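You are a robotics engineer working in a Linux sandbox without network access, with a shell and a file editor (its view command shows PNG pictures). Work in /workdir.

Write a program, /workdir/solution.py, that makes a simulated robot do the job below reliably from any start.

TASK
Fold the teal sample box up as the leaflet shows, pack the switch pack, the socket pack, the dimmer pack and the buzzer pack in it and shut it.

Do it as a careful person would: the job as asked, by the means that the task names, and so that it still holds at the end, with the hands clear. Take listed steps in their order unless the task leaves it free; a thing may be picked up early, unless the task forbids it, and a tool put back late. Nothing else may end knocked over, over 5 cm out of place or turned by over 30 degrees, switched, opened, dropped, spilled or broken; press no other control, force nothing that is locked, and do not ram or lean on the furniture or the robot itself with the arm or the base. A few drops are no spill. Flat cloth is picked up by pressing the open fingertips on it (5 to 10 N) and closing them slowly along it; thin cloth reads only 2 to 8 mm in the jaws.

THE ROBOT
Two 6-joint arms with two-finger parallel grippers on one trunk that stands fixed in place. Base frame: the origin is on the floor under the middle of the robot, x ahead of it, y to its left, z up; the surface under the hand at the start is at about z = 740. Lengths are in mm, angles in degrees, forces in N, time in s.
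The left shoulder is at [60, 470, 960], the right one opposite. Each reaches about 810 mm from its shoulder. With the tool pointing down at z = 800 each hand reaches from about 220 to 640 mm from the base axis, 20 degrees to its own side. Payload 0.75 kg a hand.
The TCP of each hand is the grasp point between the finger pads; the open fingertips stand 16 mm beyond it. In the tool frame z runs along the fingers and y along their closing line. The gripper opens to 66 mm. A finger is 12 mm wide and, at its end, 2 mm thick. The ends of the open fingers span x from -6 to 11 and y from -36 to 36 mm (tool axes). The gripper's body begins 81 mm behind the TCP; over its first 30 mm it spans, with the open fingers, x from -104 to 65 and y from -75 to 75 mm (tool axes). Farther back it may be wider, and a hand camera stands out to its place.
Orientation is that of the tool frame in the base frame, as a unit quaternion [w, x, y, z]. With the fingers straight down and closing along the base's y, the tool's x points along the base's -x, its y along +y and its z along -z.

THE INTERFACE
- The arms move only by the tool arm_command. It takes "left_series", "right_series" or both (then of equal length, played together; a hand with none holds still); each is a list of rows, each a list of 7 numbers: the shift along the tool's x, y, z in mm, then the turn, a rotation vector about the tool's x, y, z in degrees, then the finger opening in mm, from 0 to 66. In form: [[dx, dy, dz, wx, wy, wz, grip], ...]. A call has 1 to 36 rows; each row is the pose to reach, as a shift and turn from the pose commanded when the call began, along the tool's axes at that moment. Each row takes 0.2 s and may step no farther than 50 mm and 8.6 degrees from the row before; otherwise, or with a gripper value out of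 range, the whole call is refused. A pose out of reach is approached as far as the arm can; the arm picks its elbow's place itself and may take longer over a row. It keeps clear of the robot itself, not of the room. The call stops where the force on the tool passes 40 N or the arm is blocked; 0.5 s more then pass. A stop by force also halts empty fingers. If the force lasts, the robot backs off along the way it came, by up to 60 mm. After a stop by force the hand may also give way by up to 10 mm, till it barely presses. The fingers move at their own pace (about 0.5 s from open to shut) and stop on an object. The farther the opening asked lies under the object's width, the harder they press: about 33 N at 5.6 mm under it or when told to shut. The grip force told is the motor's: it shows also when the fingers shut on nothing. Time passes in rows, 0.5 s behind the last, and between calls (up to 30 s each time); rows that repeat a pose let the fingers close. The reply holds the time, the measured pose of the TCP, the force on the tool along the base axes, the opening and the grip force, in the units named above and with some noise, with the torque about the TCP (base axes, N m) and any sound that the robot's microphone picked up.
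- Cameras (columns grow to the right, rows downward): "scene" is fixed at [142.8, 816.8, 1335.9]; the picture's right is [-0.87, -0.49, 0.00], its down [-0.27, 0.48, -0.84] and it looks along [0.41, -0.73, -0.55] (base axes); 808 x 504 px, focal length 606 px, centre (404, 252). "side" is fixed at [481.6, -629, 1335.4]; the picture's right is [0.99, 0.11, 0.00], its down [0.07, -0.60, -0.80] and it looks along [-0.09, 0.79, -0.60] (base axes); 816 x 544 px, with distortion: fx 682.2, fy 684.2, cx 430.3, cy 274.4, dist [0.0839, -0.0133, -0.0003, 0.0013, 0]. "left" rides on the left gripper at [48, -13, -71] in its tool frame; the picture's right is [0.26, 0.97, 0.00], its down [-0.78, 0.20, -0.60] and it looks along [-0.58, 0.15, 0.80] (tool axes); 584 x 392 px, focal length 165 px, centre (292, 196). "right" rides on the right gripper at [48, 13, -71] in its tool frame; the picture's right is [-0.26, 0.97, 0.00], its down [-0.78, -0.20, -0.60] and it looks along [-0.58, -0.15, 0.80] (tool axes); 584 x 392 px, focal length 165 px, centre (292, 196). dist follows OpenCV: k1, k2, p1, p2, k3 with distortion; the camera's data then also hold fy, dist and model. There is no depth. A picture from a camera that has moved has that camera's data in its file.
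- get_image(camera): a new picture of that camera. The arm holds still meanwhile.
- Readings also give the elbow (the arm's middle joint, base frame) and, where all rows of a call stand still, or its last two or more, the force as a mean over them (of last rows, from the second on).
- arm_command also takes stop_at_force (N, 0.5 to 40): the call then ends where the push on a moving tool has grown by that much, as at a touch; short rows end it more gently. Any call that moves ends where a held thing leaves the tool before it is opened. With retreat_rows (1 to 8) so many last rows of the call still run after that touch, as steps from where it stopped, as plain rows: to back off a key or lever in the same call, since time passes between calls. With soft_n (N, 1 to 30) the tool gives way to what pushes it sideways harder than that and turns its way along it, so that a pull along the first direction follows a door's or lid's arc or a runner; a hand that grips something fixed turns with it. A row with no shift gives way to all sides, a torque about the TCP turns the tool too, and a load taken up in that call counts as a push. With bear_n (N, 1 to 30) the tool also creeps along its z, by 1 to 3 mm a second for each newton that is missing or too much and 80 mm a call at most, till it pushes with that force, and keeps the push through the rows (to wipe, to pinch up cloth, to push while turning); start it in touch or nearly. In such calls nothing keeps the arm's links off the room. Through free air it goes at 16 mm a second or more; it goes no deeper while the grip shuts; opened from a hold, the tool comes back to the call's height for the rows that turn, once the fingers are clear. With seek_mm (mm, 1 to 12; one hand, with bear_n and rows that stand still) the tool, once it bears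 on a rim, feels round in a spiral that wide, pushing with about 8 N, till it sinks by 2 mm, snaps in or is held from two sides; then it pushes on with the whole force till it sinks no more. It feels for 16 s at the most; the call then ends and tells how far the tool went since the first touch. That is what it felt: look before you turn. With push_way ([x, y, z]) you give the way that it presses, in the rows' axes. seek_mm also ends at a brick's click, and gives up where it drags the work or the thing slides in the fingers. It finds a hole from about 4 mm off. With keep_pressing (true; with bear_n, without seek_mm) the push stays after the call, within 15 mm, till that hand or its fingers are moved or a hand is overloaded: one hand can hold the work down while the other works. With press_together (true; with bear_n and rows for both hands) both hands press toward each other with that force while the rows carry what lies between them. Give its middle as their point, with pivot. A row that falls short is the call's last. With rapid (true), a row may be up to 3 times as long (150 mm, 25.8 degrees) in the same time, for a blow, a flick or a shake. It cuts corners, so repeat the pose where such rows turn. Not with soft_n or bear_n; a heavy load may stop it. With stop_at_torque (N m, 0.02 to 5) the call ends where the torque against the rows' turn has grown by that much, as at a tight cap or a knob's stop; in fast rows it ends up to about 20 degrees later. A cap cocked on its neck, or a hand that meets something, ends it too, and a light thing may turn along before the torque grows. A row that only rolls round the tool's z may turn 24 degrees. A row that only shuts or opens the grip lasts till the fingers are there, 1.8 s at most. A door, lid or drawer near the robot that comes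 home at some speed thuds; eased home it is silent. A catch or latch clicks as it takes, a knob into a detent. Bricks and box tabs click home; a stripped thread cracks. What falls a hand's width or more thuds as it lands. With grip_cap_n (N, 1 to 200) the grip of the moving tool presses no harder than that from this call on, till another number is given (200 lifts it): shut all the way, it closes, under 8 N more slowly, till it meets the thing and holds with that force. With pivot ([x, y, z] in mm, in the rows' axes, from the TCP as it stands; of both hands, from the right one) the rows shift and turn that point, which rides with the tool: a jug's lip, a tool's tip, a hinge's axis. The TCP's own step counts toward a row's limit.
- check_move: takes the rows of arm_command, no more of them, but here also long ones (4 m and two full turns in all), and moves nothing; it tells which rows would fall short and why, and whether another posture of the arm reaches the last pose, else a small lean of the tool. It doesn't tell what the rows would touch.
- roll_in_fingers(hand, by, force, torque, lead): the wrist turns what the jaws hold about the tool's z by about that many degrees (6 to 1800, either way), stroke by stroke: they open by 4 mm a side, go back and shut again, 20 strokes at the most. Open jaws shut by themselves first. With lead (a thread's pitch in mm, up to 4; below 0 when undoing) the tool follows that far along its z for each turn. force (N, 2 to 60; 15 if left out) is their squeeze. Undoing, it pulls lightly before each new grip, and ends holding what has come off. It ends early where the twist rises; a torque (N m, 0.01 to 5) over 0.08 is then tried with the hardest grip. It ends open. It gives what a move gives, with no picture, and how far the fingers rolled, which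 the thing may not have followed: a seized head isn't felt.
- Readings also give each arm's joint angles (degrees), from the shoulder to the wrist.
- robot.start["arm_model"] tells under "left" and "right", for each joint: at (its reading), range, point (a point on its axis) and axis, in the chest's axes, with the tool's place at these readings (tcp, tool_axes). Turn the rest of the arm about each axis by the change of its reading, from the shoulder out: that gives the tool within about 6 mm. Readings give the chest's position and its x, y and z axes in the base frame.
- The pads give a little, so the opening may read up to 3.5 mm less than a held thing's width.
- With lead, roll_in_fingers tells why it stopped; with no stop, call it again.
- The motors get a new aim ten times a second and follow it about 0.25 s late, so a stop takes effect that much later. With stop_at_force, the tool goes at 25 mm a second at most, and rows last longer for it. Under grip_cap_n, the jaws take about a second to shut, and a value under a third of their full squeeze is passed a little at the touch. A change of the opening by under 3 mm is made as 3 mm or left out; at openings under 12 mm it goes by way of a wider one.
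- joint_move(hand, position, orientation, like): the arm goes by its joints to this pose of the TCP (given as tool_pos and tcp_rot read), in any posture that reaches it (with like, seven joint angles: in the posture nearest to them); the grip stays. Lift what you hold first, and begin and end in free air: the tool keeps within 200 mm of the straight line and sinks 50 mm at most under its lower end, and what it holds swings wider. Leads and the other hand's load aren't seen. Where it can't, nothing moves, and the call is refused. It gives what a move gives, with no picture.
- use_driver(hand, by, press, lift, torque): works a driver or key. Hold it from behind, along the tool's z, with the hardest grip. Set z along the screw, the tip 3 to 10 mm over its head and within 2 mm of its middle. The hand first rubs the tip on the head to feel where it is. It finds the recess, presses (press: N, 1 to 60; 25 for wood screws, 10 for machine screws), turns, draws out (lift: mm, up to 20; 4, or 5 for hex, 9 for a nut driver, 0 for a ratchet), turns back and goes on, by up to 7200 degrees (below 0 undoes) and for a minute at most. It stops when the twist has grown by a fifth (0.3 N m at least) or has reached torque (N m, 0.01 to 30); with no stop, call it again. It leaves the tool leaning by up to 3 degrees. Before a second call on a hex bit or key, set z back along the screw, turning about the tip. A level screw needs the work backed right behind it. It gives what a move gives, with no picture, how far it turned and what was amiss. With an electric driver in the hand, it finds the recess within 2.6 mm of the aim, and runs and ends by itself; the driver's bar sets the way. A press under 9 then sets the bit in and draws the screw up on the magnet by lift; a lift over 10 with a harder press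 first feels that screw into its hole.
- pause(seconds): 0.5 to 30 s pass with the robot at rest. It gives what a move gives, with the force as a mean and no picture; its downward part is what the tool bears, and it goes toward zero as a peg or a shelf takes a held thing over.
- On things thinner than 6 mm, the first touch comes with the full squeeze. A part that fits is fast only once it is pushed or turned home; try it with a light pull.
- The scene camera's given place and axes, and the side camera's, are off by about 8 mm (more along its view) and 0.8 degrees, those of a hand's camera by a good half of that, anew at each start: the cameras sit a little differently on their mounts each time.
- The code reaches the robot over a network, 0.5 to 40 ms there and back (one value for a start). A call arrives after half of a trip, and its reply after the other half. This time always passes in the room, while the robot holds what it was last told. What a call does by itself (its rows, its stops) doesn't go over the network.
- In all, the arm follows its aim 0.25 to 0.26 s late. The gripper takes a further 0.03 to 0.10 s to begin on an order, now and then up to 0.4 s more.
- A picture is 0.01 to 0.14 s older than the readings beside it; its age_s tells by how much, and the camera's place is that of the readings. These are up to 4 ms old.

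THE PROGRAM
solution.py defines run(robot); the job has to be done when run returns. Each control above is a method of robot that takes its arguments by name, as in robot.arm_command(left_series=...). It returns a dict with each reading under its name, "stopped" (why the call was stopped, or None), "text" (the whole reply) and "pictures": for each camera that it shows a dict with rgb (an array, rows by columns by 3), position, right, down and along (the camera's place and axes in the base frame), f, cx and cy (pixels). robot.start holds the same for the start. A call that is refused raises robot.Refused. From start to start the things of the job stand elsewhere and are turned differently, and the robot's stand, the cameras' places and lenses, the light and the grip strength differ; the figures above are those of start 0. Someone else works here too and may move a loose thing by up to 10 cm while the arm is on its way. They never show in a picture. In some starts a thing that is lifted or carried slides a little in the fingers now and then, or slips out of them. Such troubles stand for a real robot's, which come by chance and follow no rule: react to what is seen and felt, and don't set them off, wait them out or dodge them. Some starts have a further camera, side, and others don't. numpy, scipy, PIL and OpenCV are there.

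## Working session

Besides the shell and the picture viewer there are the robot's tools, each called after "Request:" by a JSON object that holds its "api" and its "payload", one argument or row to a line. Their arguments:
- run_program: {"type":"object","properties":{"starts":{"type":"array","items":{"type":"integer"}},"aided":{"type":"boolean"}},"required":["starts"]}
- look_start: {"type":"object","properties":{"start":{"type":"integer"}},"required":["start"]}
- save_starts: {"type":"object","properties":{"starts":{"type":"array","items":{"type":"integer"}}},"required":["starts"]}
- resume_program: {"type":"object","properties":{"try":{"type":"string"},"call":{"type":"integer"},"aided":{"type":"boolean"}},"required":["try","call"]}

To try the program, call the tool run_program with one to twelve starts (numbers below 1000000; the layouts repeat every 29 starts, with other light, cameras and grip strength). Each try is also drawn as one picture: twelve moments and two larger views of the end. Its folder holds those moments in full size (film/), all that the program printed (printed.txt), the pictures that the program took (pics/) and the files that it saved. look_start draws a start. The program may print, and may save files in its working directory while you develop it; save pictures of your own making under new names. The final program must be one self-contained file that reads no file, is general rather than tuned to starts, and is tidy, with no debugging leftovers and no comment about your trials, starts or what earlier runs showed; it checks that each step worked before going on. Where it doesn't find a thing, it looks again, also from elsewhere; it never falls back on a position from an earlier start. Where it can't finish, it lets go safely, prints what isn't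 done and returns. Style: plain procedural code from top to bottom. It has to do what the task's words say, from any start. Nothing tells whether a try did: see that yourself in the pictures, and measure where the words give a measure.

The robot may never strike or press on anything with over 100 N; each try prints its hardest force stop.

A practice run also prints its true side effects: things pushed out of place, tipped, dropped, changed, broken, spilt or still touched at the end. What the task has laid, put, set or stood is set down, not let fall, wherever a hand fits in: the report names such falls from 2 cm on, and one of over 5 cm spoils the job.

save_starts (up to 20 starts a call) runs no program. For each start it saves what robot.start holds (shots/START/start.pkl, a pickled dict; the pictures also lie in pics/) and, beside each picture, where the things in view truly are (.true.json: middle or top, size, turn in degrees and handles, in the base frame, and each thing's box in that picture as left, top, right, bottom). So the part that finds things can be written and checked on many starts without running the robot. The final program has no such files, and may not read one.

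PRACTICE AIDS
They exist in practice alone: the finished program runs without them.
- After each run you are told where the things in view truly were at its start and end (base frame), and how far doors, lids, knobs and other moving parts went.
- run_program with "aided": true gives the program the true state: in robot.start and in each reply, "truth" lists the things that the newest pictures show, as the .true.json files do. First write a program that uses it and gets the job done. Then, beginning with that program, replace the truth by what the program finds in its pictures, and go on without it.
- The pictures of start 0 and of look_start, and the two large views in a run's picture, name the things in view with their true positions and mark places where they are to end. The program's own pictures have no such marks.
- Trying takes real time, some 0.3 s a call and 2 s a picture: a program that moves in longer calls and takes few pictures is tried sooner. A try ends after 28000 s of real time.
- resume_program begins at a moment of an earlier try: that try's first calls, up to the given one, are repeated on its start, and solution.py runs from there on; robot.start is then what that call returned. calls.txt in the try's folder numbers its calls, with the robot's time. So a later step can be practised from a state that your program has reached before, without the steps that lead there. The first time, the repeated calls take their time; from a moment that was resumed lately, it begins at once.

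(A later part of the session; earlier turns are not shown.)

```bash
cd /workdir/src; cat g_skill.py h_main.py
```

```text
# ---------------------------------------------------------------- making room

def on_box(pose):
    return placed_pose(pose, S["box"])


def come_to(hand, pose):
    """Bring a hand to a pose over the box and look. False if the box has been moved meanwhile."""
    spot, goal, now = S["box"], on_box(pose), wanted(hand)
    if norm(goal[0] - now[0]) > 50 or norm(log_rot(goal[1] @ now[1].T)) > 25:
        travel(hand, goal)
        see_box(hand)
        if apart(spot, S["box"]) < 20 and norm(wanted(hand)[0] - goal[0]) > 20:
            travel(hand, on_box(pose))
    return apart(spot, S["box"]) < 20


def pinch(hand, pose, thickest, force):
    """Come down with open jaws and shut them on card. Whether they hold some."""
    go(hand, [on_box(pose)], grip_cap_n=force)
    settle(hand, 1.5)
    go(hand, [on_box(shifted(pose, 0, 0))], hold=4, touching=True)
    return 0.8 < width(hand) < thickest


def take(name, hand, grip):
    """Look at a pack from close by and grip it. False if it does not lie as planned or is not gripped."""
    spot, stance, low = S["packs"][name], stance_of(name), grip_height(name)
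    spare = 9 if is_inside(spot) else 12
    rest(OTHER[hand])
    travel(hand, placed_pose(pack_pose(grip, low + 62), spot))
    direct = look_for_pack(name, hand)
    seen = S["packs"][name] = np.r_[S["packs"][name][:2], spot[2] + wrap(2 * (S["packs"][name][2] - spot[2])) / 2]
    if norm((seen - spot)[:2]) > (20 if direct else 8) or abs(seen[2] - spot[2]) > 20 or (
            stance_of(name)[0] is not stance[0] or stance_of(name)[1] != stance[1]):
        return False
    if not direct:
        travel(hand, placed_pose(pack_pose(grip, low + 62), seen))
    go(hand, [placed_pose(pack_pose(grip, low + height, spare), seen) for height in (40, 26)], grip_cap_n=12)
    settle(hand)
    go(hand, [placed_pose(pack_pose(grip, low, spare), seen)])
    reached = norm(tip_of(measured(hand)) - tip_of(wanted(hand))) < 6
    if reached:
        seen = S["packs"][name] = seen + (grip[0] - squared(grip)[0]) * EZ
        grip = squared(grip)
        go(hand, [placed_pose(pack_pose(grip, low, -15), seen)], hold=4, touching=True)
    if reached and holds_pack(hand, grip):
        return True
    go(hand, [placed_pose(pack_pose(grip, low + height, spare), seen) for height in (0, 0, 0, 62)])
    return False


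def holds_pack(hand, grip):
    return abs(width(hand) - pack_width(squared(grip))) < 5


def move_pack(hand, grip, spot, height):
    """Bring a gripped pack over a spot, through free air. False if it slips out of the fingers."""
    for _ in range(3):
        if holds_pack(hand, grip) and travel(hand, placed_pose(pack_pose(grip, height, -15), spot), carrying=True):
            return holds_pack(hand, grip)
    return False


def set_down(hand, grip, spot, height):
    """Lower a gripped pack and let it go. False, with the pack raised again, if it meets something on the way."""
    pose = placed_pose(pack_pose(grip, height, -15), spot)
    go(hand, [shifted(pose, 7 * EZ)], carrying=True, touching=True)
    if holds_pack(hand, grip) and measured(hand)[0][2] > pose[0][2] + 17:
        go(hand, [shifted(pose, 66 * EZ)], carrying=True)
        return False
    go(hand, [pose], push=-3 * EZ, step=4, carrying=True)
    if not holds_pack(hand, grip):
        return False
    go(hand, [placed_pose(pack_pose(grip, height, 8), spot)], hold=2, touching=True)
    go(hand, [placed_pose(pack_pose(grip, height + up, 8), spot) for up in (25, 68)])
    return True


def carry(name, hand, grip, goal):
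    """Take a pack to a spot on the table or in the box, and see where it is then. Whether it was set down there."""
    if not take(name, hand, grip):
        return False
    (size, floor), low, tipped, into = stance_of(name), grip_height(name), is_tipped(name), is_inside(goal)
    grip, landing, start, place = squared(grip), squared(grip, tipped), S["packs"].pop(name), on_floor(goal)
    height = (low - floor + 12) * cos(52) if landing != grip else low - floor + CARD * into
    p, R, _ = pack_pose(grip, low - floor)
    S[hand]["cargo"] = (grid((-.5, 0, .5), (-.5, 0, .5), (0, 1)) * size - p) @ R
    go(hand, [placed_pose(pack_pose(grip, low + (62 if is_inside(start) else 14), -15), start)], carrying=True)
    done = move_pack(hand, landing, goal, height + (66 if into else 14))
    spot, unseen = S["box"], done and into and not glance_at_box(hand)
    if done and into:
        goal, done = np.r_[placed(place * [1, 1, 0], S["box"])[:2], place[2] + S["box"][2]], apart(spot, S["box"]) < 25
        if done:
            go(hand, [placed_pose(pack_pose(landing, height + 54, -15), goal)], carrying=True)
            settle(hand, 1.5)
    done = done and set_down(hand, landing, goal, height)
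    returned = not done and move_pack(hand, grip, start, low + 66) and set_down(hand, grip, start, low)
    S[hand]["cargo"] = np.zeros((0, 3))
    S["packs"][name] = np.array(goal) if done else start if returned else np.r_[tip_of(measured(hand))[:2], 0]
    if not (done or returned):
        go(hand, [shifted(wanted(hand), max(TABLE + 105 - tip_of(wanted(hand))[2], 1) * EZ, 66)])
    if done and not (into or tipped or floor > CARD):
        S["stance"].pop(name, None)
    else:
        S["stance"][name] = STANCES[0]
        look_for_pack(name, hand)
    if unseen:
        see_box(hand)
    return done


def put_aside(name, avoided):
    """Move a pack out of the way of these points. Whether that could be done."""
    for _ in range(6):
        move = aside_move(name, avoided)
        if move is None or carry(name, *move):
            return move is not None
    return False


def slide_box(struck, legs):
    """Slide the box by a wall along these legs, after clearing the packs from its way."""
    let_up()
    if not all(put_aside(name, swept_by(legs)) for name in struck):
        return
    for leg in legs:
        hand, way = wall_grip(leg, S["packs"]) or wall_grip(leg)
        rest(OTHER[hand])
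        if not come_to(hand, wall_pose(way, 36, 65)):
            return
        go(hand, [on_box(wall_pose(way, 36, 50))])
        if pinch(hand, wall_pose(way, 36), 12, 25):
            go(hand, [placed_pose(wall_pose(way), spot) for spot in leg[1:]], step=16, turn=4.5, touching=True)
            tip, R, _ = measured(hand)
            yaw = log_rot(R @ wall_pose(way)[1].T)[2]
            S["box"] = np.r_[(tip - rot(2, yaw) @ wall_pose(way)[0])[:2], yaw]
        go(hand, [on_box(wall_pose(way, 30, height)) for height in (0, 0, 0, 45, 75)])
        see_box(hand)


def make_room(steps, needed=1):
    """Slide the box, if it has a wall to be taken by, till the first so many of these steps have room."""
    for least in (ROOMY - 3, ENOUGH, ENOUGH, ENOUGH):
        if roomy_steps(steps[:needed], S["box"], least)[0] == needed:
            return
        slides = max(S["angles"][name] for name in SIDES) > 65 and S["angles"]["floor"] <= 10
        route = slides and better_spot(steps, needed)
        if not route or roomy_steps(steps, route[1][-1][-1])[0] <= roomy_steps(steps, S["box"], least)[0]:
            return
        slide_box(*route)


def plan_for(step):
    """The hand, its way and the other hand's way for a step. Packs that are in the way are put aside."""
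    if S["plan"] is None or S["plan"][0] != step or apart(S["plan"][1], S["box"]) > 20:
        make_room(WORK[WORK.index(step):WORK.index("roll") + 1] or WORK[WORK.index(step):])
        for _ in range(4):
            way = best_way(step, S["box"], S["packs"])
            tight = way or best_way(step, S["box"], (), 0)
            if tight is None:
                raise GiveUp(f"no hand reaches the box for the {step}")
            balls = stroke_balls(step, *tight[2:])
            gaps = {name: (pack_distance(balls, name) - RADII[:balls.shape[1]]).min() for name in S["packs"]}
            if way or min(gaps.values(), default=0) >= 0:
                break
            let_up()
            if not put_aside(min(gaps, key=gaps.get), balls.reshape(-1, 3)):
                raise GiveUp(f"a pack is in the way for the {step} and cannot be moved")
        S["plan"] = step, S["box"], tight[2:]
    hand, way, helper = S["plan"][2]
    if S["holding"] != (OTHER[hand], helper):
        let_up()
    if helper is None:
        rest(OTHER[hand])
    return hand, way, helper


def hold_down(hand, way, pose_at, force):
    """Let a hand press the box on the table; pose_at gives its pose at a height. False if the box has been moved."""
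    if S["holding"] != (hand, way):
        if not come_to(hand, pose_at(75)):
            return False
        go(hand, [on_box(pose_at(60)), on_box(pose_at(5))])
        settle(hand, 1.5)
    if not np.any(S[hand]["load"]):
        go(hand, [on_box(pose_at(1))], push=-force * EZ)
    S["holding"] = hand, way
    return True


def make_way(hand, helper_pose):
    """Send the working hand away if it is where the helping hand has to go."""
    if not is_holding(OTHER[hand]):
        poses = stacked([on_box(helper_pose), on_box(shifted(helper_pose, 75 * EZ))])
        if ball_gap(arm_balls(OTHER[hand], *poses), arm_balls(hand, *wanted(hand))) < 15:
            rest(hand)


# ---------------------------------------------------------------- folding

# For each lever-folded panel: how far a stroke goes, the rest angle wanted and the least one.
LEVERED = {"left side": (136, 81, 72), "right side": (136, 81, 72), "inner wall": (112, 50, 42),
           "left wing": (172, 94, 90), "right wing": (172, 94, 90), "flap": (110, 56, 50)}


def lever(name, hand, way, start, end, tighter):
    """One stroke: a fingertip pins the card beside the crease while the other lifts the panel's edge over it."""
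    inset, rows = lever_stroke(name, start, end)
    out, slid = rot(2, S["box"][2]) @ PANELS[name][2], 0
    hard = rows[-1][0] > 95 or (name == "inner wall" and start >= 12)

    def pose(height, tilt, opening, squeeze=0, back=0):
        return on_box(lever_pose(name, way, inset - slid + back, height, tilt, opening, squeeze))

    _, tilt, gap = rows[0]
    edge, span = LENGTH[name] * sin(start), min(66, gap + 5) if start < 12 else 66
    spare = min(60 - LENGTH[name] * cos(start) - 1.5 * sin(start) - inset, 0)
    go(hand, [pose(edge + 14, tilt, span, back=spare * (start > 20))], grip_cap_n=14 if hard else 8, step=35)
    if start > 20:
        settle(hand, 1.5)
        go(hand, [pose(edge - 8, tilt, span, back=spare)])
    for _ in range(3):
        slid = 0
        go(hand, [pose(7, tilt, span)], hold=1)
        settle(hand)
        go(hand, [pose(5, tilt, span, back=0.5)], push=-4 * EZ)
        go(hand, [pose(4, tilt, span, back=0.5)], push=-10 * EZ)
        slid = np.clip((tip_of(measured(hand), way[0]) - tip_of(pose(4, tilt, span), way[0])) @ out, 0, inset / 3)
        rows = lever_stroke(name, start, end, slid + tighter)[1]
        gap = rows[0][2]
        go(hand, [pose(4, tilt, gap, 5)], push=-10 * EZ - 2 * out, hold=2)
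        if start >= 8 or -4 < width(hand) - gap < 2.5 + tighter:
            break
        go(hand, [pose(8, tilt, width(hand))])
        tilt += 0.7 * np.sign(width(hand) - gap)
    rows = rows[:0:-4][::-1]
    go(hand, [pose(4, *row[1:], 4) for row in rows], push=-(16 if hard else 14) * EZ - 3 * out)
    reached = atan(measured(hand)[1][:, 2] @ out, -measured(hand)[1][2, 2]), width(hand)
    rows = [row for row in rows if row[1] < reached[0] + 4 and row[2] > reached[1] - 8] or rows[:1]
    back = [row for row in rows[::-2] if row[0] > 0.55 * rows[-1][0] + 3] or rows[-1:]
    angle, tilt, gap = back[-1]
    wide = min(66, gap + 10)
    leave = [pose(8, tilt, gap, -2), pose(9, tilt, wide), pose(9 + 10 * cos(tilt), tilt, wide, back=10 * sin(tilt)),
             pose(LENGTH[name] * sin(angle) + 12, 0, 66), pose(145 if name == "flap" else 90, 0, 66)]
    clear = go(hand, [pose(4, *row[1:]) for row in back], push=-8 * EZ) and go(hand, leave)
    for _ in range(3):
        clear = clear or (go(hand, [shifted(measured(hand), 7 * EZ)]) and go(hand, leave[1:]))
    return rows[-1][0]


def is_raised(name):
    """Whether this is a part of the lid, and the lid does not lie on the table."""
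    return name in LID_PARTS and S["angles"]["back wall"] - S["angles"]["floor"] > 12


def fold_panel(name):
    """Lever a panel over, stroke by stroke, till it rests far enough up."""
    (end, goal, least), idle = LEVERED[name], 0
    for _ in range(14):
        start = S["angles"][name]
        if start >= goal or ((idle > 1 or is_raised(name)) and start >= least) or idle > 5:
            break
        if is_raised(name):
            tip_tray("tip down", (42,))
        hand, way, _ = plan_for(name)
        if not come_to(hand, lever_pose(name, way, lever_stroke(name, start, end)[0], 90, 0, 66)) or is_raised(name):
            continue
        start = max(S["angles"][name], 0)
        reached = lever(name, hand, way, start, min(end, 135) if start < 55 else end, 2 * (idle % 3) * (start < 8))
        expected = max(start, rest_after(reached))
        S["angles"][name] = (start + expected) / 2
        see_box(hand, {name: max(6, (expected - start) / 3)})
        idle += S["angles"][name] < start + 1.5
    if S["angles"][name] < least:
        raise GiveUp(f"the {name} does not stay up")


def fold_sides():
    ways = {name: best_way(name, S["box"], (), 0) for name in SIDES}
    for name in sorted(SIDES, key=lambda name: -ways[name][1] if ways[name] and ways[name][1] < ROOMY else (
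            -ROOMY if ways[name] else 99)):
        fold_panel(name)


def fold_ear(name):
    """Pinch an ear and turn it far enough in that it rests square to its side."""
    side, goal = PANELS[name][0], 86 if "back" in name else 83
    for attempt in range(6):
        if S["angles"][name] >= goal - 2 * attempt + 2:
            return
        if S["angles"][side] < 70 and all(S["angles"][ear] < 20 for ear in EARS if PANELS[ear][0] == side):
            fold_panel(side)
        hand, way, helper = plan_for(name)
        make_way(hand, press_pose(helper))
        if not hold_down(OTHER[hand], helper, lambda height: press_pose(helper, height), 14):
            continue
        if not come_to(hand, ear_pose(name, way, S["angles"][name], 36, 65)):
            continue
        start, leaning = S["angles"][name], PANELS[side][2] * 27 / np.tan(np.radians(S["angles"][side]))
        go(hand, [on_box(shifted(ear_pose(name, way, start, 36, 45), leaning))])
        angle = start
        if pinch(hand, shifted(ear_pose(name, way, start, 36), leaning), 5, 30):
            turned = go(hand, [on_box(ear_pose(name, way, a)) for a in np.arange(start, 173, 6)], hold=1, touching=True)
            angle = 88 if turned else np.clip(ear_angle(name, hand, way), start, 88)
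            if ear_angle(name, hand, way) < 130:
                S["plan"] = None
                S["shunned"].add(helper)
            go(hand, [on_box(ear_pose(name, way, a)) for a in np.linspace(ear_angle(name, hand, way), angle, 12)],
               touching=True)
        go(hand, [on_box(ear_pose(name, way, angle, *row)) for row in ((12, 0), (20, 0), (22, 45), (36, 70))])
< truncated lines 312-352 >
...     go(hand, [on_box(front_pose(way, -65.5, height, 0))], push=push - 2 * EZ, hold=9, grip_cap_n=200)
        if width(hand) < 9.8:
            return width(hand) > 5
        go(hand, [on_box(front_pose(way, -63.5, height - 5, 0, width(hand) + 4))], push=push - 3 * EZ, hold=2)
    return False


def press_top(hand, top):
    """Press on the top of the rolled wall. False if the fingertips go down beside it."""
    go(hand, [top], step=4, touching=True)
    for force in (7, 14, 21):
        if tip_of(measured(hand))[2] < TABLE + 45 or not go(hand, [top], push=-force * EZ, hold=1):
            break
    return tip_of(measured(hand))[2] > TABLE + 45


def seat_tabs(hand, way):
    """While one hand holds the rolled wall together, the other presses on its top till the tabs click home."""
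    other, helper = OTHER[hand], best_way("seat", S["box"], (), -3, (hand, way))
    if helper is None:
        return
    go(hand, [measured(hand)[:2] + (0,)], push=-11 * EZ, grip_cap_n=15)
    let_up()
    S["holding"] = hand, way
    S["angles"].update(ROLLED, **{"wall top": 60, "inner wall": 120})
    travel(other, on_box(seat_pose(helper[4], 30)))
    for aside in (0, -4, 4, -8, 8):
        aside += unplaced(tip_of(measured(hand)), S["box"])[1] + 66
        above, top = (on_box(seat_pose(helper[4], height, aside)) for height in (8, -3))
        go(other, [above])
        settle(other, 1.2)
        on_top = press_top(other, top)
        if on_top:
            held = measured(hand)[:2]
            for force in (10, 6):
                go(hand, [held + (0,)], hold=3, touching=True, grip_cap_n=force)
            go(hand, [held + (opening,) for opening in (12, 12, 12, 16, 16)], touching=True)
            go(other, [top], push=-20 * EZ, hold=2)
        go(other, [shifted(above, 3 * EZ)])
        if on_top or S["clicks"]:
            break
    go(other, [shifted(above, 30 * EZ), shifted(above, 30 * EZ - 50 * above[1][:, 2])])
    rest(other)
    S["holding"] = None


def roll_front():
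    """Stand the front wall up, roll the inner wall over the ears and seat its tabs."""
    for _ in range(9):
        if S["angles"]["front wall"] < 8:
            fold_panel("inner wall")
        hand, way, helper = plan_for("roll")
        make_way(hand, press_pose(helper))
        if not hold_down(OTHER[hand], helper, lambda height: press_pose(helper, height), 16):
            continue
        if not come_to(hand, lift_pose(way, -168, 85)):
            continue
        if S["angles"]["front wall"] < 25:
            lift_front(hand, way)
            see_box(hand, {"front wall": 8}, [{"front wall": angle} for angle in (0, 28, 44)])
            continue
        S["clicks"] = 0
        push = roll_over(hand, way)
        if push is not None and squeeze_shut(hand, way, push):
            seat_tabs(hand, way)
        p, R, _ = measured(hand)
        go(hand, [(p, R, S[hand]["opening"])], touching=True)
        go(hand, [(p + height * EZ, R, 56) for height in (0, 0, 0, 0, 0, 40, 75)])
        if S["clicks"]:
            S["angles"].update(ROLLED)
        see_box(hand, guesses=[ROLLED] + [{**dict.fromkeys(SIDES, 81), **dict(zip(FRONT, angles))} for angles in (
            (52, 32, 70), (50, 10, 58), (15, 5, 65)) if not S["clicks"]])
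        if S["clicks"] and S["angles"]["front wall"] > 80:
            S["angles"].update(ROLLED)
            S["locked"] = tuple(ROLLED)
            S["shunned"].update(way for way in choices(EARS[0])[1][0] if way[0][1] < 100)
            return
    raise GiveUp("the front wall's tabs do not click home")


def press_tabs_home():
    """Handling the tray by its front wall eases the tabs: press them home, or roll the wall again if it has opened."""
    for aside in (0, 0, -4, 4):
        hand, way, _ = plan_for("press")
        if come_to(hand, seat_pose(way, 40)):
            go(hand, [on_box(seat_pose(way, 8, aside))])
            settle(hand, 1.2)
            pressed = press_top(hand, on_box(seat_pose(way, -3, aside)))
            go(hand, [on_box(seat_pose(way, height, aside)) for height in (10, 50)])
            if pressed:
                return
    S["locked"] = ()
    see_box(hand, guesses=[{}, {**dict.fromkeys(SIDES, 82), **dict(zip(FRONT, (52, 40, 70)))}])
    if S["angles"]["front wall"] < 80:
        roll_front()


def tip_tray(step, angles):
    """Take the tray by its front wall, and tip it about the back wall's crease through these angles."""
    for _ in range(4):
        hand, way, _ = plan_for(step)
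        if not come_to(hand, tip_up_pose(way, S["angles"]["floor"], 34, 70)):
            continue
        start = S["angles"]["floor"]
        go(hand, [on_box(tip_up_pose(way, start, 34, 50))])
        held = pinch(hand, tip_up_pose(way, start, 34), 11, 200)
        if held:
            for end in angles:
                arc = np.linspace(start, end, int(abs(end - start) / 4) + 2)[1:]
                go(hand, [on_box(shifted(tip_up_pose(way, a), -3 * EZ * (end > start))) for a in arc], touching=True)
                start = end
        go(hand, [on_box(tip_up_pose(way, start, 34, height)) for height in (0, 0, 0, 45, 75)])
        back = max(S["angles"]["back wall"], 33 * held)
        see_box(hand, guesses=[{"floor": 0, "back wall": back - less} for less in (0, 10 * held)] + [
            {"floor": a, "back wall": a} for a in (26, 34, 42) if start > 0])
        if held:
            return
    raise GiveUp("the tray cannot be tipped")


def fold_back_wall():
    """Crease the back wall by tipping the tray up, and leave the tray tipped so that the lid lies on the table."""
    see_box(min(HANDS, key=at_rest), dict.fromkeys(EARS[2:], 8))
    for name in EARS[2:]:
        if S["angles"][name] < 81:
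            fold_ear(name)
    make_room(["tip up", *LID_PARTS, "tip down"], 5)
    tip_tray("tip up", (96, 38 if roomy_steps(LID_PARTS, S["box"], ENOUGH)[0] else 0))
    if S["angles"]["back wall"] < 20:
        raise GiveUp("the back wall does not stay up")


def fold_lid_parts():
    """Fold the wings and the flap, with the tray tipped so that the lid lies on the table."""
    for k, name in enumerate(LID_PARTS):
        for _ in range(3):
            if not roomy_steps([name], S["box"], ENOUGH)[0]:
                if S["angles"]["floor"] > 5:
                    tip_tray("tip down", (0,))
                make_room(["tip down", *LID_PARTS[k:]], 2)
            if is_raised(name):
                tip_tray("tip down", (42,))
            if not is_raised(name):
                break
            fold_back_wall()
        fold_panel(name)
    if S["angles"]["floor"] > 5:
        tip_tray("tip down", (0,))
    press_tabs_home()


# ---------------------------------------------------------------- packing and shutting

def next_move(name):
    """The (hand, grip, goal) that takes a pack into the box, or else to a spot from where that can be done."""
    places = free_places()
    if not len(places):
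        raise GiveUp(f"the box has no room left for the {name}")
    reach = {hand: grip_scores(hand, BOX_GRIPS, places, name) > 0 for hand in HANDS}
    move = not is_tipped(name) and best_carry(name, places, BOX_GRIPS, 4 * sum(reach[hand].any(1) for hand in HANDS))
    if move:
        return move
    spots = free_spots(name)
    onward = np.max([np.where(reach[hand].any(0), grip_scores(hand, BOX_GRIPS, spots, name), -99).max(1)
                     for hand in HANDS], 0)
    good = (onward > 14) | is_tipped(name) | is_inside(S["packs"][name])
    return best_carry(name, spots[good], grips_for(name), -onward[good].clip(0))


def open_the_way(name):
    """Give a hand room to take a pack, and slide the box to where that hand reaches into it."""
    for hand in HANDS:
        if pick_scores(hand, grips_for(name), name).max() > 0:
            make_room(["pack by the " + hand])
            return
    spot = S["packs"][name]
    for other in [other for other in S["packs"] if other != name and norm((S["packs"][other] - spot)[:2]) < 130][:1]:
        put_aside(other, placed(grid((-60, 60), (-60, 60), [15]), spot))


def pack_in(name):
    """Put a pack in the box, and see that it lies flat in its place. One that has fallen is taken up again."""
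    if not S["packed"]:
        make_room(["pack", "lid"], 2)
    for attempt in range(12):
        move = next_move(name)
        done = move and carry(name, *move)
        spot, (size, floor) = S["packs"][name], stance_of(name)
        in_place = done and size is PACK and norm((spot - move[2])[:2]) < 9
        if is_inside(spot) and floor + size[2] < 46 and (in_place or not move or attempt > 6):
            S["packed"][name] = on_floor(S["packs"].pop(name))
            return
        if not move:
            open_the_way(name)
    raise GiveUp(f"the {name} cannot be brought into the box")


def swing_start():
    """The angles of the back wall and the lid, and the place on the lid, at which its swing begins."""
    back, lid = S["angles"]["back wall"] - 9, np.clip(S["angles"]["lid"] - 5, 0, 45)
    return back, lid, 110 if lid < 15 else max(22, (42 - 50 * sin(back)) / sin(back + lid))


def get_behind_lid(hand, way, helper):
    """Set the other hand before the box, so that it cannot slide, and this one behind the lid."""
    behind = shifted(lid_pose(way, *swing_start()), [0, 40, 0])
    make_way(hand, guide_pose(helper, -75, 35))
    if not come_to(OTHER[hand], guide_pose(helper, -85, 110)):
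        return False
    go(OTHER[hand], [on_box(guide_pose(helper, y, z)) for y, z in ((-85, 110), (-82, 35), (-75, 35))])
    S["holding"] = OTHER[hand], helper
    if not come_to(hand, shifted(behind, 95 * EZ)):
        return False
    go(hand, [on_box(behind)])
    return True


def swing_lid(hand, way):
    """Stand the back wall up and swing the lid over. Whether the rear finger gets down behind the back wall."""
    back, lid, along = swing_start()
    rising = [(angle, lid, along) for angle in np.linspace(back, 90, 12)]
    go(hand, [on_box(lid_pose(way, *row)) for row in (*rising, *np.linspace(rising[-1], (90, 55, 58), 11))],
       touching=True)
    go(hand, [on_box(corner_pose(way, 36, 6))], hold=1, touching=True)
    S["holding"] = None
    return tip_of(measured(hand), way[0])[2] < TABLE + 49


def tuck_flap(hand, way, helper):
    """Bring the lid down from its back corner, while the other hand guides the flap in behind the front wall."""
    other = OTHER[hand]
    go(other, [on_box(guide_pose(helper, *point)) for point in ((-90, 45), (-120, 85), (-115, 125))])
    go(hand, [on_box(corner_pose(way, 37))], touching=True)
    go(other, [on_box(guide_pose(helper, -96, 115))])
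    settle(other, 2)
    go(other, [on_box(guide_pose(helper, -48, 82))], step=10, touching=True)
    for tilt, point in ((33, (-50, 73)), (30, (-52, 66)), (27, (-54, 63))):
        go(other, [on_box(guide_pose(helper, *point))], touching=True)
        go(hand, [on_box(corner_pose(way, tilt))], touching=True)
    go(other, [on_box(guide_pose(helper, *point)) for point in ((-100, 75), (-130, 110))])
    go(hand, [on_box(corner_pose(way, 13))], hold=2, touching=True)
    press_lid(hand, way, 14, 66)


def press_lid(hand, way, y, opening):
    """Press the lid home with the front fingertip, and come off it gently."""
    go(hand, [on_box(lid_hand(way, y, 52.5, 4, opening, -1))], push=-1.5 * EZ, hold=2, step=5)
    go(hand, [on_box(lid_hand(way, y + 2, z, 4, opening, -1)) for z in (53, 54.5, 56, 58, 61, 65, 70, 80)
              for _ in range(2)], touching=True)


def is_shut(hand, way):
    """Look at the lid from behind, where the least gap shows."""
    travel(hand, on_box(shifted(corner_pose(way, 37), [0, 90, 60])))
    known, locked = S["angles"], S["locked"]
    S.update(angles={**known, **SHUT}, locked=[name for name in NAMES if name != "lid"])
    fit = track_box(look(hand), S["box"], {"lid": 6})
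    S.update(angles=known, locked=locked)
    return fit is not None and fit["share"] > 0.58 and fit["angles"]["lid"] > 85


def shut_lid():
    """Shut the lid, and press it down again till it is seen to stay."""
    for _ in range(7):
        hand, way, helper = plan_for("lid")
        y = next((y for y in (-30, -15, 0) if stroke_room(
            hand, stacked(lid_hand(way, y, z, 4, 0, -1) for z in (53, 120)), S["box"], ()) > ROOMY), 14)
        if S["angles"]["back wall"] + S["angles"]["lid"] >= 160:
            if not come_to(hand, lid_hand(way, y, 120, 4, 0, -1)):
                continue
        elif not get_behind_lid(hand, way, helper):
            continue
        elif swing_lid(hand, way):
            tuck_flap(hand, way, helper)
            S["angles"].update(SHUT)
        else:
            go(hand, [shifted(wanted(hand), rot(2, S["box"][2]) @ [0, 60, up]) for up in (60, 180)])
        if S["angles"]["back wall"] + S["angles"]["lid"] >= 160:
            go(hand, [on_box(lid_hand(way, y, 85, 4, 0, -1))], hold=2)
            settle(hand, 1.5)
            press_lid(hand, way, y, 0)
            if is_shut(hand, way):
                return
        see_box(hand, {"lid": 6}, [SHUT] + [{"back wall": back, "lid": lid, "flap": flap} for back, lid, flap in (
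            (87, 72, 98), (72, 55, 60), (52, 52, 60), (33, 10, 60), (14, 60, 60))], higher=110)
    raise GiveUp("the lid does not stay shut")
# ---------------------------------------------------------------- the job

WORK = [*SIDES, *EARS, "inner wall", "roll", "tip up", *LID_PARTS, "tip down", "press", "pack", "lid"]
STEPS = [("find the things", look_round, ()), ("fold the sides up", fold_sides, ()),
         *((f"turn the {name} in", fold_ear, (name,)) for name in EARS),
         ("roll the front wall over", roll_front, ()), ("fold the back wall up", fold_back_wall, ()),
         ("fold the lid's wings and flap", fold_lid_parts, ()),
         *((f"put the {name} in", pack_in, (name,)) for name in PACK_COLOURS), ("shut the lid", shut_lid, ())]


def hands_clear():
    """Set down what a hand carries, open each hand where it is, lift it and take it out of the way."""
    S["holding"] = None
    for hand in HANDS:
        if len(S[hand]["cargo"]):
            go(hand, [shifted(wanted(hand), (TABLE + 12 - tip_of(wanted(hand))[2]) * EZ)], stop_at_force=15)
            S[hand]["cargo"] = np.zeros((0, 3))
        p, R, opening = measured(hand)
        if tip_of((p, R, opening))[2] < TABLE + 100:
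            go(hand, [(p + height * EZ, R, min(opening + 12, 66)) for height in (1, 1, 1, 80)])
    for hand in HANDS:
        rest(hand)


def run(robot):
    S["robot"] = robot
    todo = list(STEPS)
    try:
        while todo:
            _, action, arguments = todo[0]
            action(*arguments)
            todo.pop(0)
    except (GiveUp, robot.Refused) as reason:
        print(f"Stopped: {reason}. Not done: " + "; ".join(step[0] for step in todo) + ".")
    try:
        hands_clear()
    except (GiveUp, robot.Refused) as reason:
        print(f"The hands stay above the table: {reason}.")
```

```bash
cd /workdir/src; cat a_base.py b_move.py; cat z_dev.py
```

```text
"""Fold the teal sample box, pack the four packs in it and shut it.

Lengths are in mm, angles in degrees and forces in N. The box frame has its origin on the table under the middle of
the box's floor, y toward the lid and z up. A pose is (position, rotation, finger opening) of a tool.
"""
import functools
import itertools
import re

import cv2
import numpy as np
from scipy.ndimage import map_coordinates
from scipy.optimize import least_squares
from scipy.spatial import cKDTree
from scipy.spatial.transform import Rotation

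S = {}  # all that is known about the robot and the scene, filled in by run()


class GiveUp(Exception):
    """The job cannot go on; the text says why."""


# ---------------------------------------------------------------- geometry

EX, EY, EZ = np.eye(3)
TABLE = 740.0


def sin(a):
    return np.sin(np.radians(a))


def cos(a):
    return np.cos(np.radians(a))


def atan(y, x):
    return np.degrees(np.arctan2(y, x))


def wrap(a):
    return (a + 180) % 360 - 180


def norm(v):
    return np.linalg.norm(v, axis=-1)


def unit(v):
    v = np.asarray(v, float)
    return v / norm(v)[..., None]


def rot(axis, a):
    """Rotation matrices about the coordinate axis 0, 1 or 2."""
    R = np.zeros(np.shape(a) + (3, 3))
    i, j = (axis + 1) % 3, (axis + 2) % 3
    R[..., axis, axis] = 1
    R[..., i, i] = R[..., j, j] = cos(a)
    R[..., j, i] = sin(a)
    R[..., i, j] = -sin(a)
    return R


def exp_rot(v):
    return Rotation.from_rotvec(np.radians(v)).as_matrix()


def log_rot(R):
    return np.degrees(Rotation.from_matrix(R).as_rotvec())


def frame(z, y):
    """The rotation with this z axis and, as nearly as may be, this y axis."""
    z = unit(z)
    y = unit(y - z * np.dot(y, z))
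    return np.column_stack([np.cross(y, z), y, z])


def placed(points, spot):
    """Points of a thing's own frame in the base frame, when it lies on the table at spot = (x, y, yaw)."""
    return np.asarray(points) @ rot(2, spot[2]).T + [spot[0], spot[1], TABLE]


def placed_at_each(points, spots):
    return points @ np.swapaxes(rot(2, spots[:, 2]), 1, 2) + (spots * [1, 1, 0] + TABLE * EZ)[:, None]


def unplaced(points, spot):
    return (np.asarray(points) - [spot[0], spot[1], TABLE]) @ rot(2, spot[2])


def placed_pose(pose, spot):
    return placed(pose[0], spot), rot(2, spot[2]) @ pose[1], pose[2]


def grid(*ranges):
    return np.array(list(itertools.product(*ranges)), float)


def beyond(polygon, points):
    """How far points lie outside a convex, anticlockwise polygon (below zero inside)."""
    along = unit(np.roll(polygon, -1, 0) - polygon)
    out = np.c_[along[:, 1], -along[:, 0]]
    return (points[..., :2] @ out.T - (polygon * out).sum(1)).max(-1)


def hull(points):
    return cv2.convexHull(np.asarray(points, np.float32)[:, :2].copy())[:, 0].astype(float)


def gaps_between(a, b):
    return np.sqrt(np.maximum((a * a).sum(1)[:, None] + (b * b).sum(1) - 2 * a @ b.T, 0))


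def cuboid_distance(points, middle, half):
    return norm(np.maximum(np.abs(points - middle) - half, 0))


# ---------------------------------------------------------------- the arms

HANDS = ("left", "right")
OTHER = {"left": "right", "right": "left"}
SIDE = {"left": 1, "right": -1}
SHOULDER = {hand: np.array([60.0, 470 * SIDE[hand], 960]) for hand in HANDS}
UPPER, CRANK, FORE, WRIST = 300.0, 59.55, 300.0, 199.7
JOINT_LOW = np.array([-175, -104, 2, -175, -105, -175.0])
JOINT_HIGH = np.array([175, 70, 178, 175, 126, 175.0])
TIP = np.array([3.8, 0, 16])  # the middle of the fingertips' edge in the tool frame
DOWN = np.diag([-1.0, 1, -1])
# Balls (x, y, z, radius) that cover one finger and the gripper's body with its cameras, in the tool frame.
FINGER = np.array([[3, 2, 8, 7], [1, 7, -12, 13], [0, 13, -34, 20], [0, 17, -58, 26]], float)
BODY = np.array([[0, y, -90, 23] for y in (-60, -30, 0, 30, 60)] + [
    [50, 0, -84, 24], [-90, 0, -120, 34], [-55, 0, -125, 27], [-10, 0, -120, 33], [0, 0, -160, 37], [0, 0, -200, 35]])
RADII = np.r_[FINGER[:, 3], FINGER[:, 3], BODY[:, 3], [31] * 5]
CHEST = (200, 835)  # front and top of the trunk's plate


def forward(hand, q):
    """The tool's position and rotation for any array of joint angles."""
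    s, q = SIDE[hand], np.moveaxis(q, -1, 0)
    R = rot(2, -s * q[0]) @ rot(1, q[1])
    p = SHOULDER[hand] + R @ [CRANK, 0, UPPER]
    R = R @ rot(1, q[2] - 90)
    p = p + FORE * R[..., 0]
    R = R @ rot(0, -s * q[3]) @ rot(1, q[4]) @ rot(0, -s * q[5])
    return p + WRIST * R[..., 0], R @ rot(1, 90)


def inverse(hand, p, R):
    """Joint angles for any array of tool poses, the wrist's distance from the shoulder, and the elbow's place."""
    s = SIDE[hand]
    d = p - WRIST * R[..., 2] - SHOULDER[hand]
    azimuth, out, stretch = atan(d[..., 1], d[..., 0]), norm(d[..., :2]), norm(d)
    upper = np.hypot(UPPER, CRANK)
    spread = np.arccos(np.clip((upper ** 2 + stretch ** 2 - FORE ** 2) / (2 * upper * stretch), -1, 1))
    rise = atan(d[..., 2], out) + np.degrees(spread)
    lift = 90 - rise - atan(CRANK, UPPER)
    dip = -atan(d[..., 2] - upper * sin(rise), out - upper * cos(rise))
    M = np.swapaxes(rot(2, azimuth) @ rot(1, dip), -1, -2) @ R @ rot(1, -90)
    q = np.stack([-s * azimuth, lift, dip - lift + 90, -s * atan(M[..., 1, 0], -M[..., 2, 0]),
                  np.degrees(np.arccos(np.clip(M[..., 0, 0], -1, 1))), -s * atan(M[..., 0, 1], M[..., 0, 2])], -1)
    elbow = SHOULDER[hand] + upper * np.stack([cos(rise) * cos(azimuth), cos(rise) * sin(azimuth), sin(rise)], -1)
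    return q, stretch, elbow


def jacobian(hand, q, at=np.zeros(3)):
    p, R = forward(hand, q)
    p1, R1 = forward(hand, q + 0.01 * np.eye(6))
    return np.c_[p1 + R1 @ at - p - R @ at, log_rot(R1 @ R.T)].T / 0.01


def hand_balls(p, R, opening):
    """The middles of the balls that cover a hand, for any array of poses."""
    finger = FINGER[:, :3] + np.asarray(opening)[..., None, None] / 2 * EY
    body = np.broadcast_to(BODY[:, :3], finger.shape[:-2] + (len(BODY), 3))
    return p[..., None, :] + np.concatenate([finger, finger * [1, -1, 1], body], -2) @ np.swapaxes(R, -1, -2)


def arm_balls(hand, p, R, opening):
    """The same with the forearm."""
    wrist, elbow = (p - WRIST * R[..., 2])[..., None, :], inverse(hand, p, R)[2][..., None, :]
    return np.concatenate([hand_balls(p, R, opening), wrist + (elbow - wrist) * np.c_[[.15, .3, .5, .75, 1]]], -2)


def ball_gap(a, b):
    """The least gap between two hands, each given as balls at one or more poses."""
    ra, rb = (np.resize(RADII[:x.shape[-2]], x.size // 3) for x in (a, b))
    return (gaps_between(a.reshape(-1, 3), b.reshape(-1, 3)) - ra[:, None] - rb).min()


def stacked(poses):
    return tuple(np.array(x, float) for x in zip(*poses))


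def aim(point, z, y, opening, finger=0, squeeze=0):
    """The pose with tool axes z and y that has the middle between the fingertips, or finger +1 or -1, at point."""
    R = frame(z, np.asarray(y, float))
    return point - R @ (TIP + finger * opening / 2 * EY), R, max(opening - squeeze, 0)


def on_corner(pose):
    """The same with the lower corner of the fingertips at that point."""
    across = pose[1][:, 0]
    return shifted(pose, across * np.clip(across[2] * 30, -5, 5))


def shifted(pose, by, opening=None):
    return pose[0] + by, pose[1], pose[2] if opening is None else opening


# ---------------------------------------------------------------- moving

GIVE = 0.0573 / np.radians([200, 220, 220, 60, 100, 20])  # degrees that each joint yields to a load


def slack_at(q):
    """From how far to how far friction and the arm's weight leave each joint off its command."""
    shoulder = 0.86 + 1.1 * sin(q[1] + 11) + 0.83 * sin(q[1] + q[2])
    return np.array([[-.14, .1, -.1, -.17, -.27, -.22], [.14, shoulder, .8, .17, .27, .22]])


def joints_at(hand, q, p, R, doubt):
    """Joint angles near q, by about this doubt, that bring the tool to a pose."""
    p0, R0 = forward(hand, q)
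    weights = 1 / np.repeat([0.12, 0.06], 3)
    J, miss = jacobian(hand, q) * weights[:, None], np.r_[p - p0, log_rot(R @ R0.T)]
    return q + np.linalg.solve(J.T @ J + np.eye(6) / doubt ** 2, J.T @ (miss * weights))


def joint_reading(reply, hand):
    """The joint angles, made finer with the tool's pose that was read beside them."""
    R = Rotation.from_quat(np.roll(reply[hand + "_tcp_rot"], -1)).as_matrix()
    return joints_at(hand, np.delete(reply[hand + "_joint angles"], 2), reply[hand + "_tool_pos"], R, 0.035)


def rest_at(hand, q, sagged=True):
    S[hand].update(read=q, at=q, wanted=q, command=q - sagged * slack_at(q).mean(0), load=0, push=None)


def wanted(hand):
    """The pose that the hand was last sent to."""
    return *forward(hand, S[hand]["wanted"] + S[hand]["offset"]), S[hand]["opening"]


def measured(hand):
    return *forward(hand, S[hand]["read"] + S[hand]["offset"]), S["reply"][hand + "_width"]


def tip_of(pose, finger=0):
    return pose[0] + pose[1] @ (TIP + finger * pose[2] / 2 * EY)


def in_steps(hand, poses, step, turn):
    p, R, _ = wanted(hand)
    path = []
    for p1, R1, opening in poses:
        swing = log_rot(R.T @ R1)
        count = max(1, int(np.ceil(max(norm(p1 - p) / step, norm(swing) / turn) - 1e-6)))
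        path += [(p + (p1 - p) * k, R @ exp_rot(swing * k), opening) for k in np.arange(1, count + 1) / count]
        p, R = p1, R1
    return path


def rows_for(hand, path, push):
    """The rows that make the soft arm follow a path and push with a force, and the state that they end in."""
    arm = S[hand]
    p0, R0 = forward(hand, arm["command"])
    q, slack = arm["at"], np.clip(arm["at"] - arm["command"] + arm["load"], *slack_at(arm["at"]))
    rows, load = [], np.zeros(6)
    for p, R, opening in path:
        goal = np.clip(inverse(hand, p, R)[0] - arm["offset"], JOINT_LOW, JOINT_HIGH)
        low, high = slack_at(goal)
        slack, q = np.clip(slack - 12 * (goal - q) * (high - low), low, high), goal
        if push is not None:
            load = jacobian(hand, q, TIP)[:3].T @ push * GIVE
            slack = np.clip(slack - 4 * load * (high - low), low, high)
        p, R = forward(hand, q - slack + load)
        rows.append([*((p - p0) @ R0), *log_rot(R0.T @ R), float(np.clip(opening, 0, 66))])
    return np.array(rows), dict(wanted=q, at=q, command=q - slack + load, load=load, push=push, opening=rows[-1][6])


def go(hand, poses, push=None, hold=0, step=22, turn=5.5, touching=False, carrying=False, **options):
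    """Move a hand through poses of the base frame. False if it falls short or, when carrying, the load slips."""
    path = in_steps(hand, poses, step, turn)
    path += path[-1:] * hold
    arm, calls = S[hand], 0
    while path and calls < 12:
        rows, end = rows_for(hand, path[:30], push)
        jumps = np.diff(np.vstack([np.zeros(7), rows]), axis=0)
        parts = np.ceil(np.maximum(norm(jumps[:, :3]) / 46, norm(jumps[:, 3:6]) / 8.2) + 1e-9).astype(int)
        if parts.sum() > 36 and len(rows) > 1:
            count = max(1, (parts.cumsum() <= 36).sum())
            (rows, end), jumps, parts = rows_for(hand, path[:count], push), jumps[:count], parts[:count]
        series = [(row - jump * k / n * np.r_[np.ones(6), 0]).tolist()
                  for row, jump, n in zip(rows, jumps, parts) for k in range(n)[::-1]]
        reply = S["reply"] = S["robot"].arm_command(**{hand + "_series": series}, **options)
        S["clicks"] += len(re.findall(r"click", " ".join(re.findall(r"heard:.*", reply["text"]))))
        stop, calls, before = reply["stopped"] or "", calls + 1, arm["read"]
        for either in HANDS:
            S[either]["read"] = joint_reading(reply, either)
        if not stop and "out of reach" in reply["text"]:
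            rest_at(hand, arm["read"])
            arm.update(command=arm["command"] + end["load"], load=end["load"], opening=end["opening"])
            return False
        if stop:
            reset, other, pressing = "measured one" in stop, wanted(OTHER[hand]), S[OTHER[hand]]["push"]
            for either in HANDS if reset else [hand]:
                rest_at(either, S[either]["read"], sagged=not reset)
            row = int(re.search(r"row (\d+)|$", stop)[1] or 1)
            arm["opening"] = series[min(row, len(series)) - 1][6]
            if reset and pressing is not None:
                go(OTHER[hand], [other], push=pressing)
            if carrying or "left the tool" not in stop:
                return False
            path = path[min((parts.cumsum() < row).sum(), len(path) - 1):]
            continue
        arm.update(end)
        if push is None and not touching:
            q, slack, (low, high) = arm["read"], end["wanted"] - end["command"], slack_at(end["wanted"])
            dragged = ((slack <= low + 1e-6) | (slack >= high - 1e-6)) & (np.abs(q - before) > 0.2)
            miss = q - end["wanted"]
            learnt = end["command"] + 0.7 * miss.clip(-.5, .5) + miss - miss.clip(-1.2, 1.2)
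            arm.update(at=q, command=np.where(dragged, learnt, q - np.clip(q - end["command"], low, high)))
        path = path[len(rows):]
    return not path


def settle(hand, within=0.8):
    """Repeat the last pose till the fingertips are there."""
    for _ in range(3):
        if norm(tip_of(measured(hand)) - tip_of(wanted(hand))) < within:
            break
        go(hand, [wanted(hand)])


def bear(hand, poses, most):
    """Take the fingertips down through poses against a load of at most so much. Gives the load; None if they stick."""
    push = -2 * EZ
    for pose in poses:
        for _ in range(5):
            go(hand, [pose], push=push, step=6)
            miss, J = tip_of(wanted(hand)) - tip_of(measured(hand)), jacobian(hand, S[hand]["read"], TIP)[:3]
            push = np.clip(push + 0.7 * np.linalg.solve(J * GIVE @ J.T, miss), [-5, -5, -most], [5, 5, 0])
            if miss[2] > -4.5:
                break
        else:
            return None
    return push


def width(hand):
    return S["reply"][hand + "_width"]




# ======== dev hooks
import sys,pickle,time,traceback
D=dict(n=0,last={},t0=time.process_time(),obs=[])
SHORT={'left side':'LS','right side':'RS','left front ear':'LF','right front ear':'RF','left back ear':'LB','right back ear':'RB','front wall':'FW','wall top':'WT','inner wall':'IW','back wall':'BW','lid':'LID','left wing':'LW','right wing':'RW','flap':'FL'}
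LOG=open('log.txt','w',buffering=1)
def f0(v): return ' '.join(f'{x:.0f}' for x in v)
def f1(v): return ' '.join(f'{x:.1f}' for x in v)
def tangles():
    T={t['name'].replace('teal sample box','').strip().replace('lid wing','wing').replace('lid flap','flap'):t for t in (D.get('truth') or [])}
    return T,{n:T[n]['now'] for n in SHORT if n in T and 'now' in T[n]}
def tline():
    T,A=tangles();out=[]
    if '' in T:
        b=T[''];k=f"{f0(b['centre'][:2])} y{b['yaw']:.0f} z{b['centre'][2]-740:.0f} t{b['tilt']}"
        if k!=D['last'].get('b'): D['last']['b']=k;out.append(k)
    for n,a in A.items():
        if abs(a-D['last'].get(n,0))>=1: D['last'][n]=a;out.append(f'{SHORT[n]}={a:.0f}')
    for n in PACK_COLOURS:
        if n in T:
            k=f"{f0(T[n]['centre'])} y{T[n]['yaw']:.0f} t{T[n]['tilt']}"
            if k!=D['last'].get(n): D['last'][n]=k;out.append(n[:3]+':'+k)
    return ' '.join(out)
def log(*a): print(f"{D['n']} t{S.get('reply',{}).get('time_s',0):.0f}",*a,file=LOG)
class Proxy:
    def __init__(s,r): s.r=r;s.start=r.start;s.Refused=r.Refused;D['truth']=r.start.get('truth')
    def __getattr__(s,k):
        def f(**a):
            D['c']=D.get('c',0)+1
            if D['c']>CALLS: raise KeyError('call limit')
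            r=getattr(s.r,k)(**a);D['n']+=1;D['truth']=r.get('truth') or D.get('truth');return r
        return f
_go=go
def go(hand,poses,*a,**k):
    ok=_go(hand,poses,*a,**k);fr=sys._getframe(1);r=S['reply'];m=measured(hand)
    log(f"{fr.f_code.co_name}:{fr.f_lineno}",hand[0],'+['+f0(unplaced(tip_of(m,1),S['box']))+'] -['+f0(unplaced(tip_of(m,-1),S['box']))+']',f"e{norm(tip_of(m)-tip_of(wanted(hand))):.1f} w{m[2]:.1f} F{norm(np.array(r[hand+'_ft_force'])):.0f} |",tline(),*[l[:90] for l in r['text'].split('\n') if l and not re.match(r'(left|right)_|time_s|chest|stop|force stops|.*joints allow',l)],'' if ok else 'STOP '+str(r['stopped'])[:80])
    return ok
_track=track_box
def track_box(view,spot,unsure):
    f=_track(view,spot,unsure);A=tangles()[1]
    D['obs'].append(dict(n=D['n'],view={k:view[k] for k in('camera','rgb','dist','at','f','centre','axes','clear')},spot=spot,unsure=unsure,angles=dict(S['angles']),true=A,tb=tangles()[0].get('')))
    log(' track',view['camera'],f and f"d[{f1(f['spot']-S['box'])}] at {f1(f['spot'])} n{f['count']} s{f['share']:.2f} "+' '.join(f"{SHORT[n]}={f['angles'][n]:.0f}/{A.get(n,-1):.0f}"+(f"~{f['spread'][(9+NAMES.index(n),)*2]**.5:.1f}" if n in unsure else '') for n in SHORT if n in unsure or abs(f['angles'][n]-A.get(n,f['angles'][n]))>4))
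    return f
_look=look
def look(c):
    p=c in HANDS and measured(c)[0];v=_look(c)
    if c in HANDS and norm(measured(c)[0]-p)>.5: log(' crept',f1(measured(c)[0]-p))
    return v
def logged(name,show=lambda r:r):
    fn=globals()[name]
    def w(*a,**k):
        t=time.process_time();r=fn(*a,**k);log(' '+name,*[x for x in a if isinstance(x,str)],show(r),f'{time.process_time()-t:.1f}s');return r
    globals()[name]=w
np.set_printoptions(precision=1,suppress=True,linewidth=200)
logged('plan_for');logged('better_spot',lambda r:r and (r[0],[l[-1] for l in r[1]]));logged('best_carry');logged('free_path',lambda r:(len(r[0]),round(r[1],1)))
logged('arm_errors',lambda r:(round(r.cost),np.abs(r.fun).max().round(1),r.x[24:],r.x[:6],r.x[12:18]));logged('fit_blank',lambda f:f and (int(f['count']),round(f['share'],2)));logged('survey',lambda r:(S['packs'],S['leaflet'],S['edge']))
_lfp=look_for_pack
def look_for_pack(name,hand=None):
    r=_lfp(name,hand);t=tangles()[0].get(name);sz,fl=stance_of(name)
    log(' found',name[:3],r,f0(S['packs'][name]),f"h{sz[2]:.0f}+{fl:.0f}",t and f"true {f0(t['centre'])} y{t['yaw']:.0f} t{t['tilt']}",*(['in',f0(on_floor(S['packs'][name]))] if is_inside(S['packs'][name]) else []));return r
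def mark(i): pickle.dump((D['n'],{k:v for k,v in S.items() if k not in('robot','rooms','reply')}|{'reply':{k:v for k,v in S['reply'].items() if k!='pictures'},'rooms':{}}),open(f'state_{i}.pkl','wb'))
def marking(name):
    fn=globals()[name]
    def w(*a,**k):
        D[name]=D.get(name,0)+1;mark(name+str(D[name]));return fn(*a,**k)
    globals()[name]=w
for _n in ('lift_front','roll_over','squeeze_shut','seat_tabs','swing_lid','press_lid'): marking(_n)
def marked(i,text,action):
    def w(*a):
        if i: mark(i)
        log('STEP',i,text);action(*a)
        print(f"{i}:{D['n']}/{S['reply'].get('time_s',0):.0f}s",end=' ')
    return w
STEPS=[(t,marked(i,t,f),a) for i,(t,f,a) in enumerate(STEPS)]
_run=run
def run(robot):
    global STEPS
    STEPS=STEPS[FIRST:LAST+1]
    if STATE:
        D['n'],s=min((pickle.loads(bytes.fromhex(x)) for x in STATE),key=lambda x:sum(norm(np.subtract(x[1]['reply'][h+'_tool_pos'],robot.start[h+'_tool_pos'])) for h in HANDS));S.update({'stance':{},'packed':{}},**s);[S[h].setdefault('push',None) for h in HANDS]
    if 'experiment' in globals(): STEPS=[('experiment',experiment,())]
    try: _run(Proxy(robot))
    except Exception as e: log(traceback.format_exc());print('CRASH',repr(e)[:100],[(f.name,f.lineno) for f in traceback.extract_tb(e.__traceback__)[-3:]])
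    print(f"cpu {time.process_time()-D['t0']:.0f}",' '.join(f'{SHORT[n]}={a:.0f}' for n,a in tangles()[1].items()))
    for o in D['obs']: o['view']['rgb']=cv2.imencode('.png',o['view']['rgb'])[1];o['view']['clear']=cv2.imencode('.png',o['view']['clear'])[1]
    pickle.dump(D['obs'],open('obs.pkl','wb'))
```

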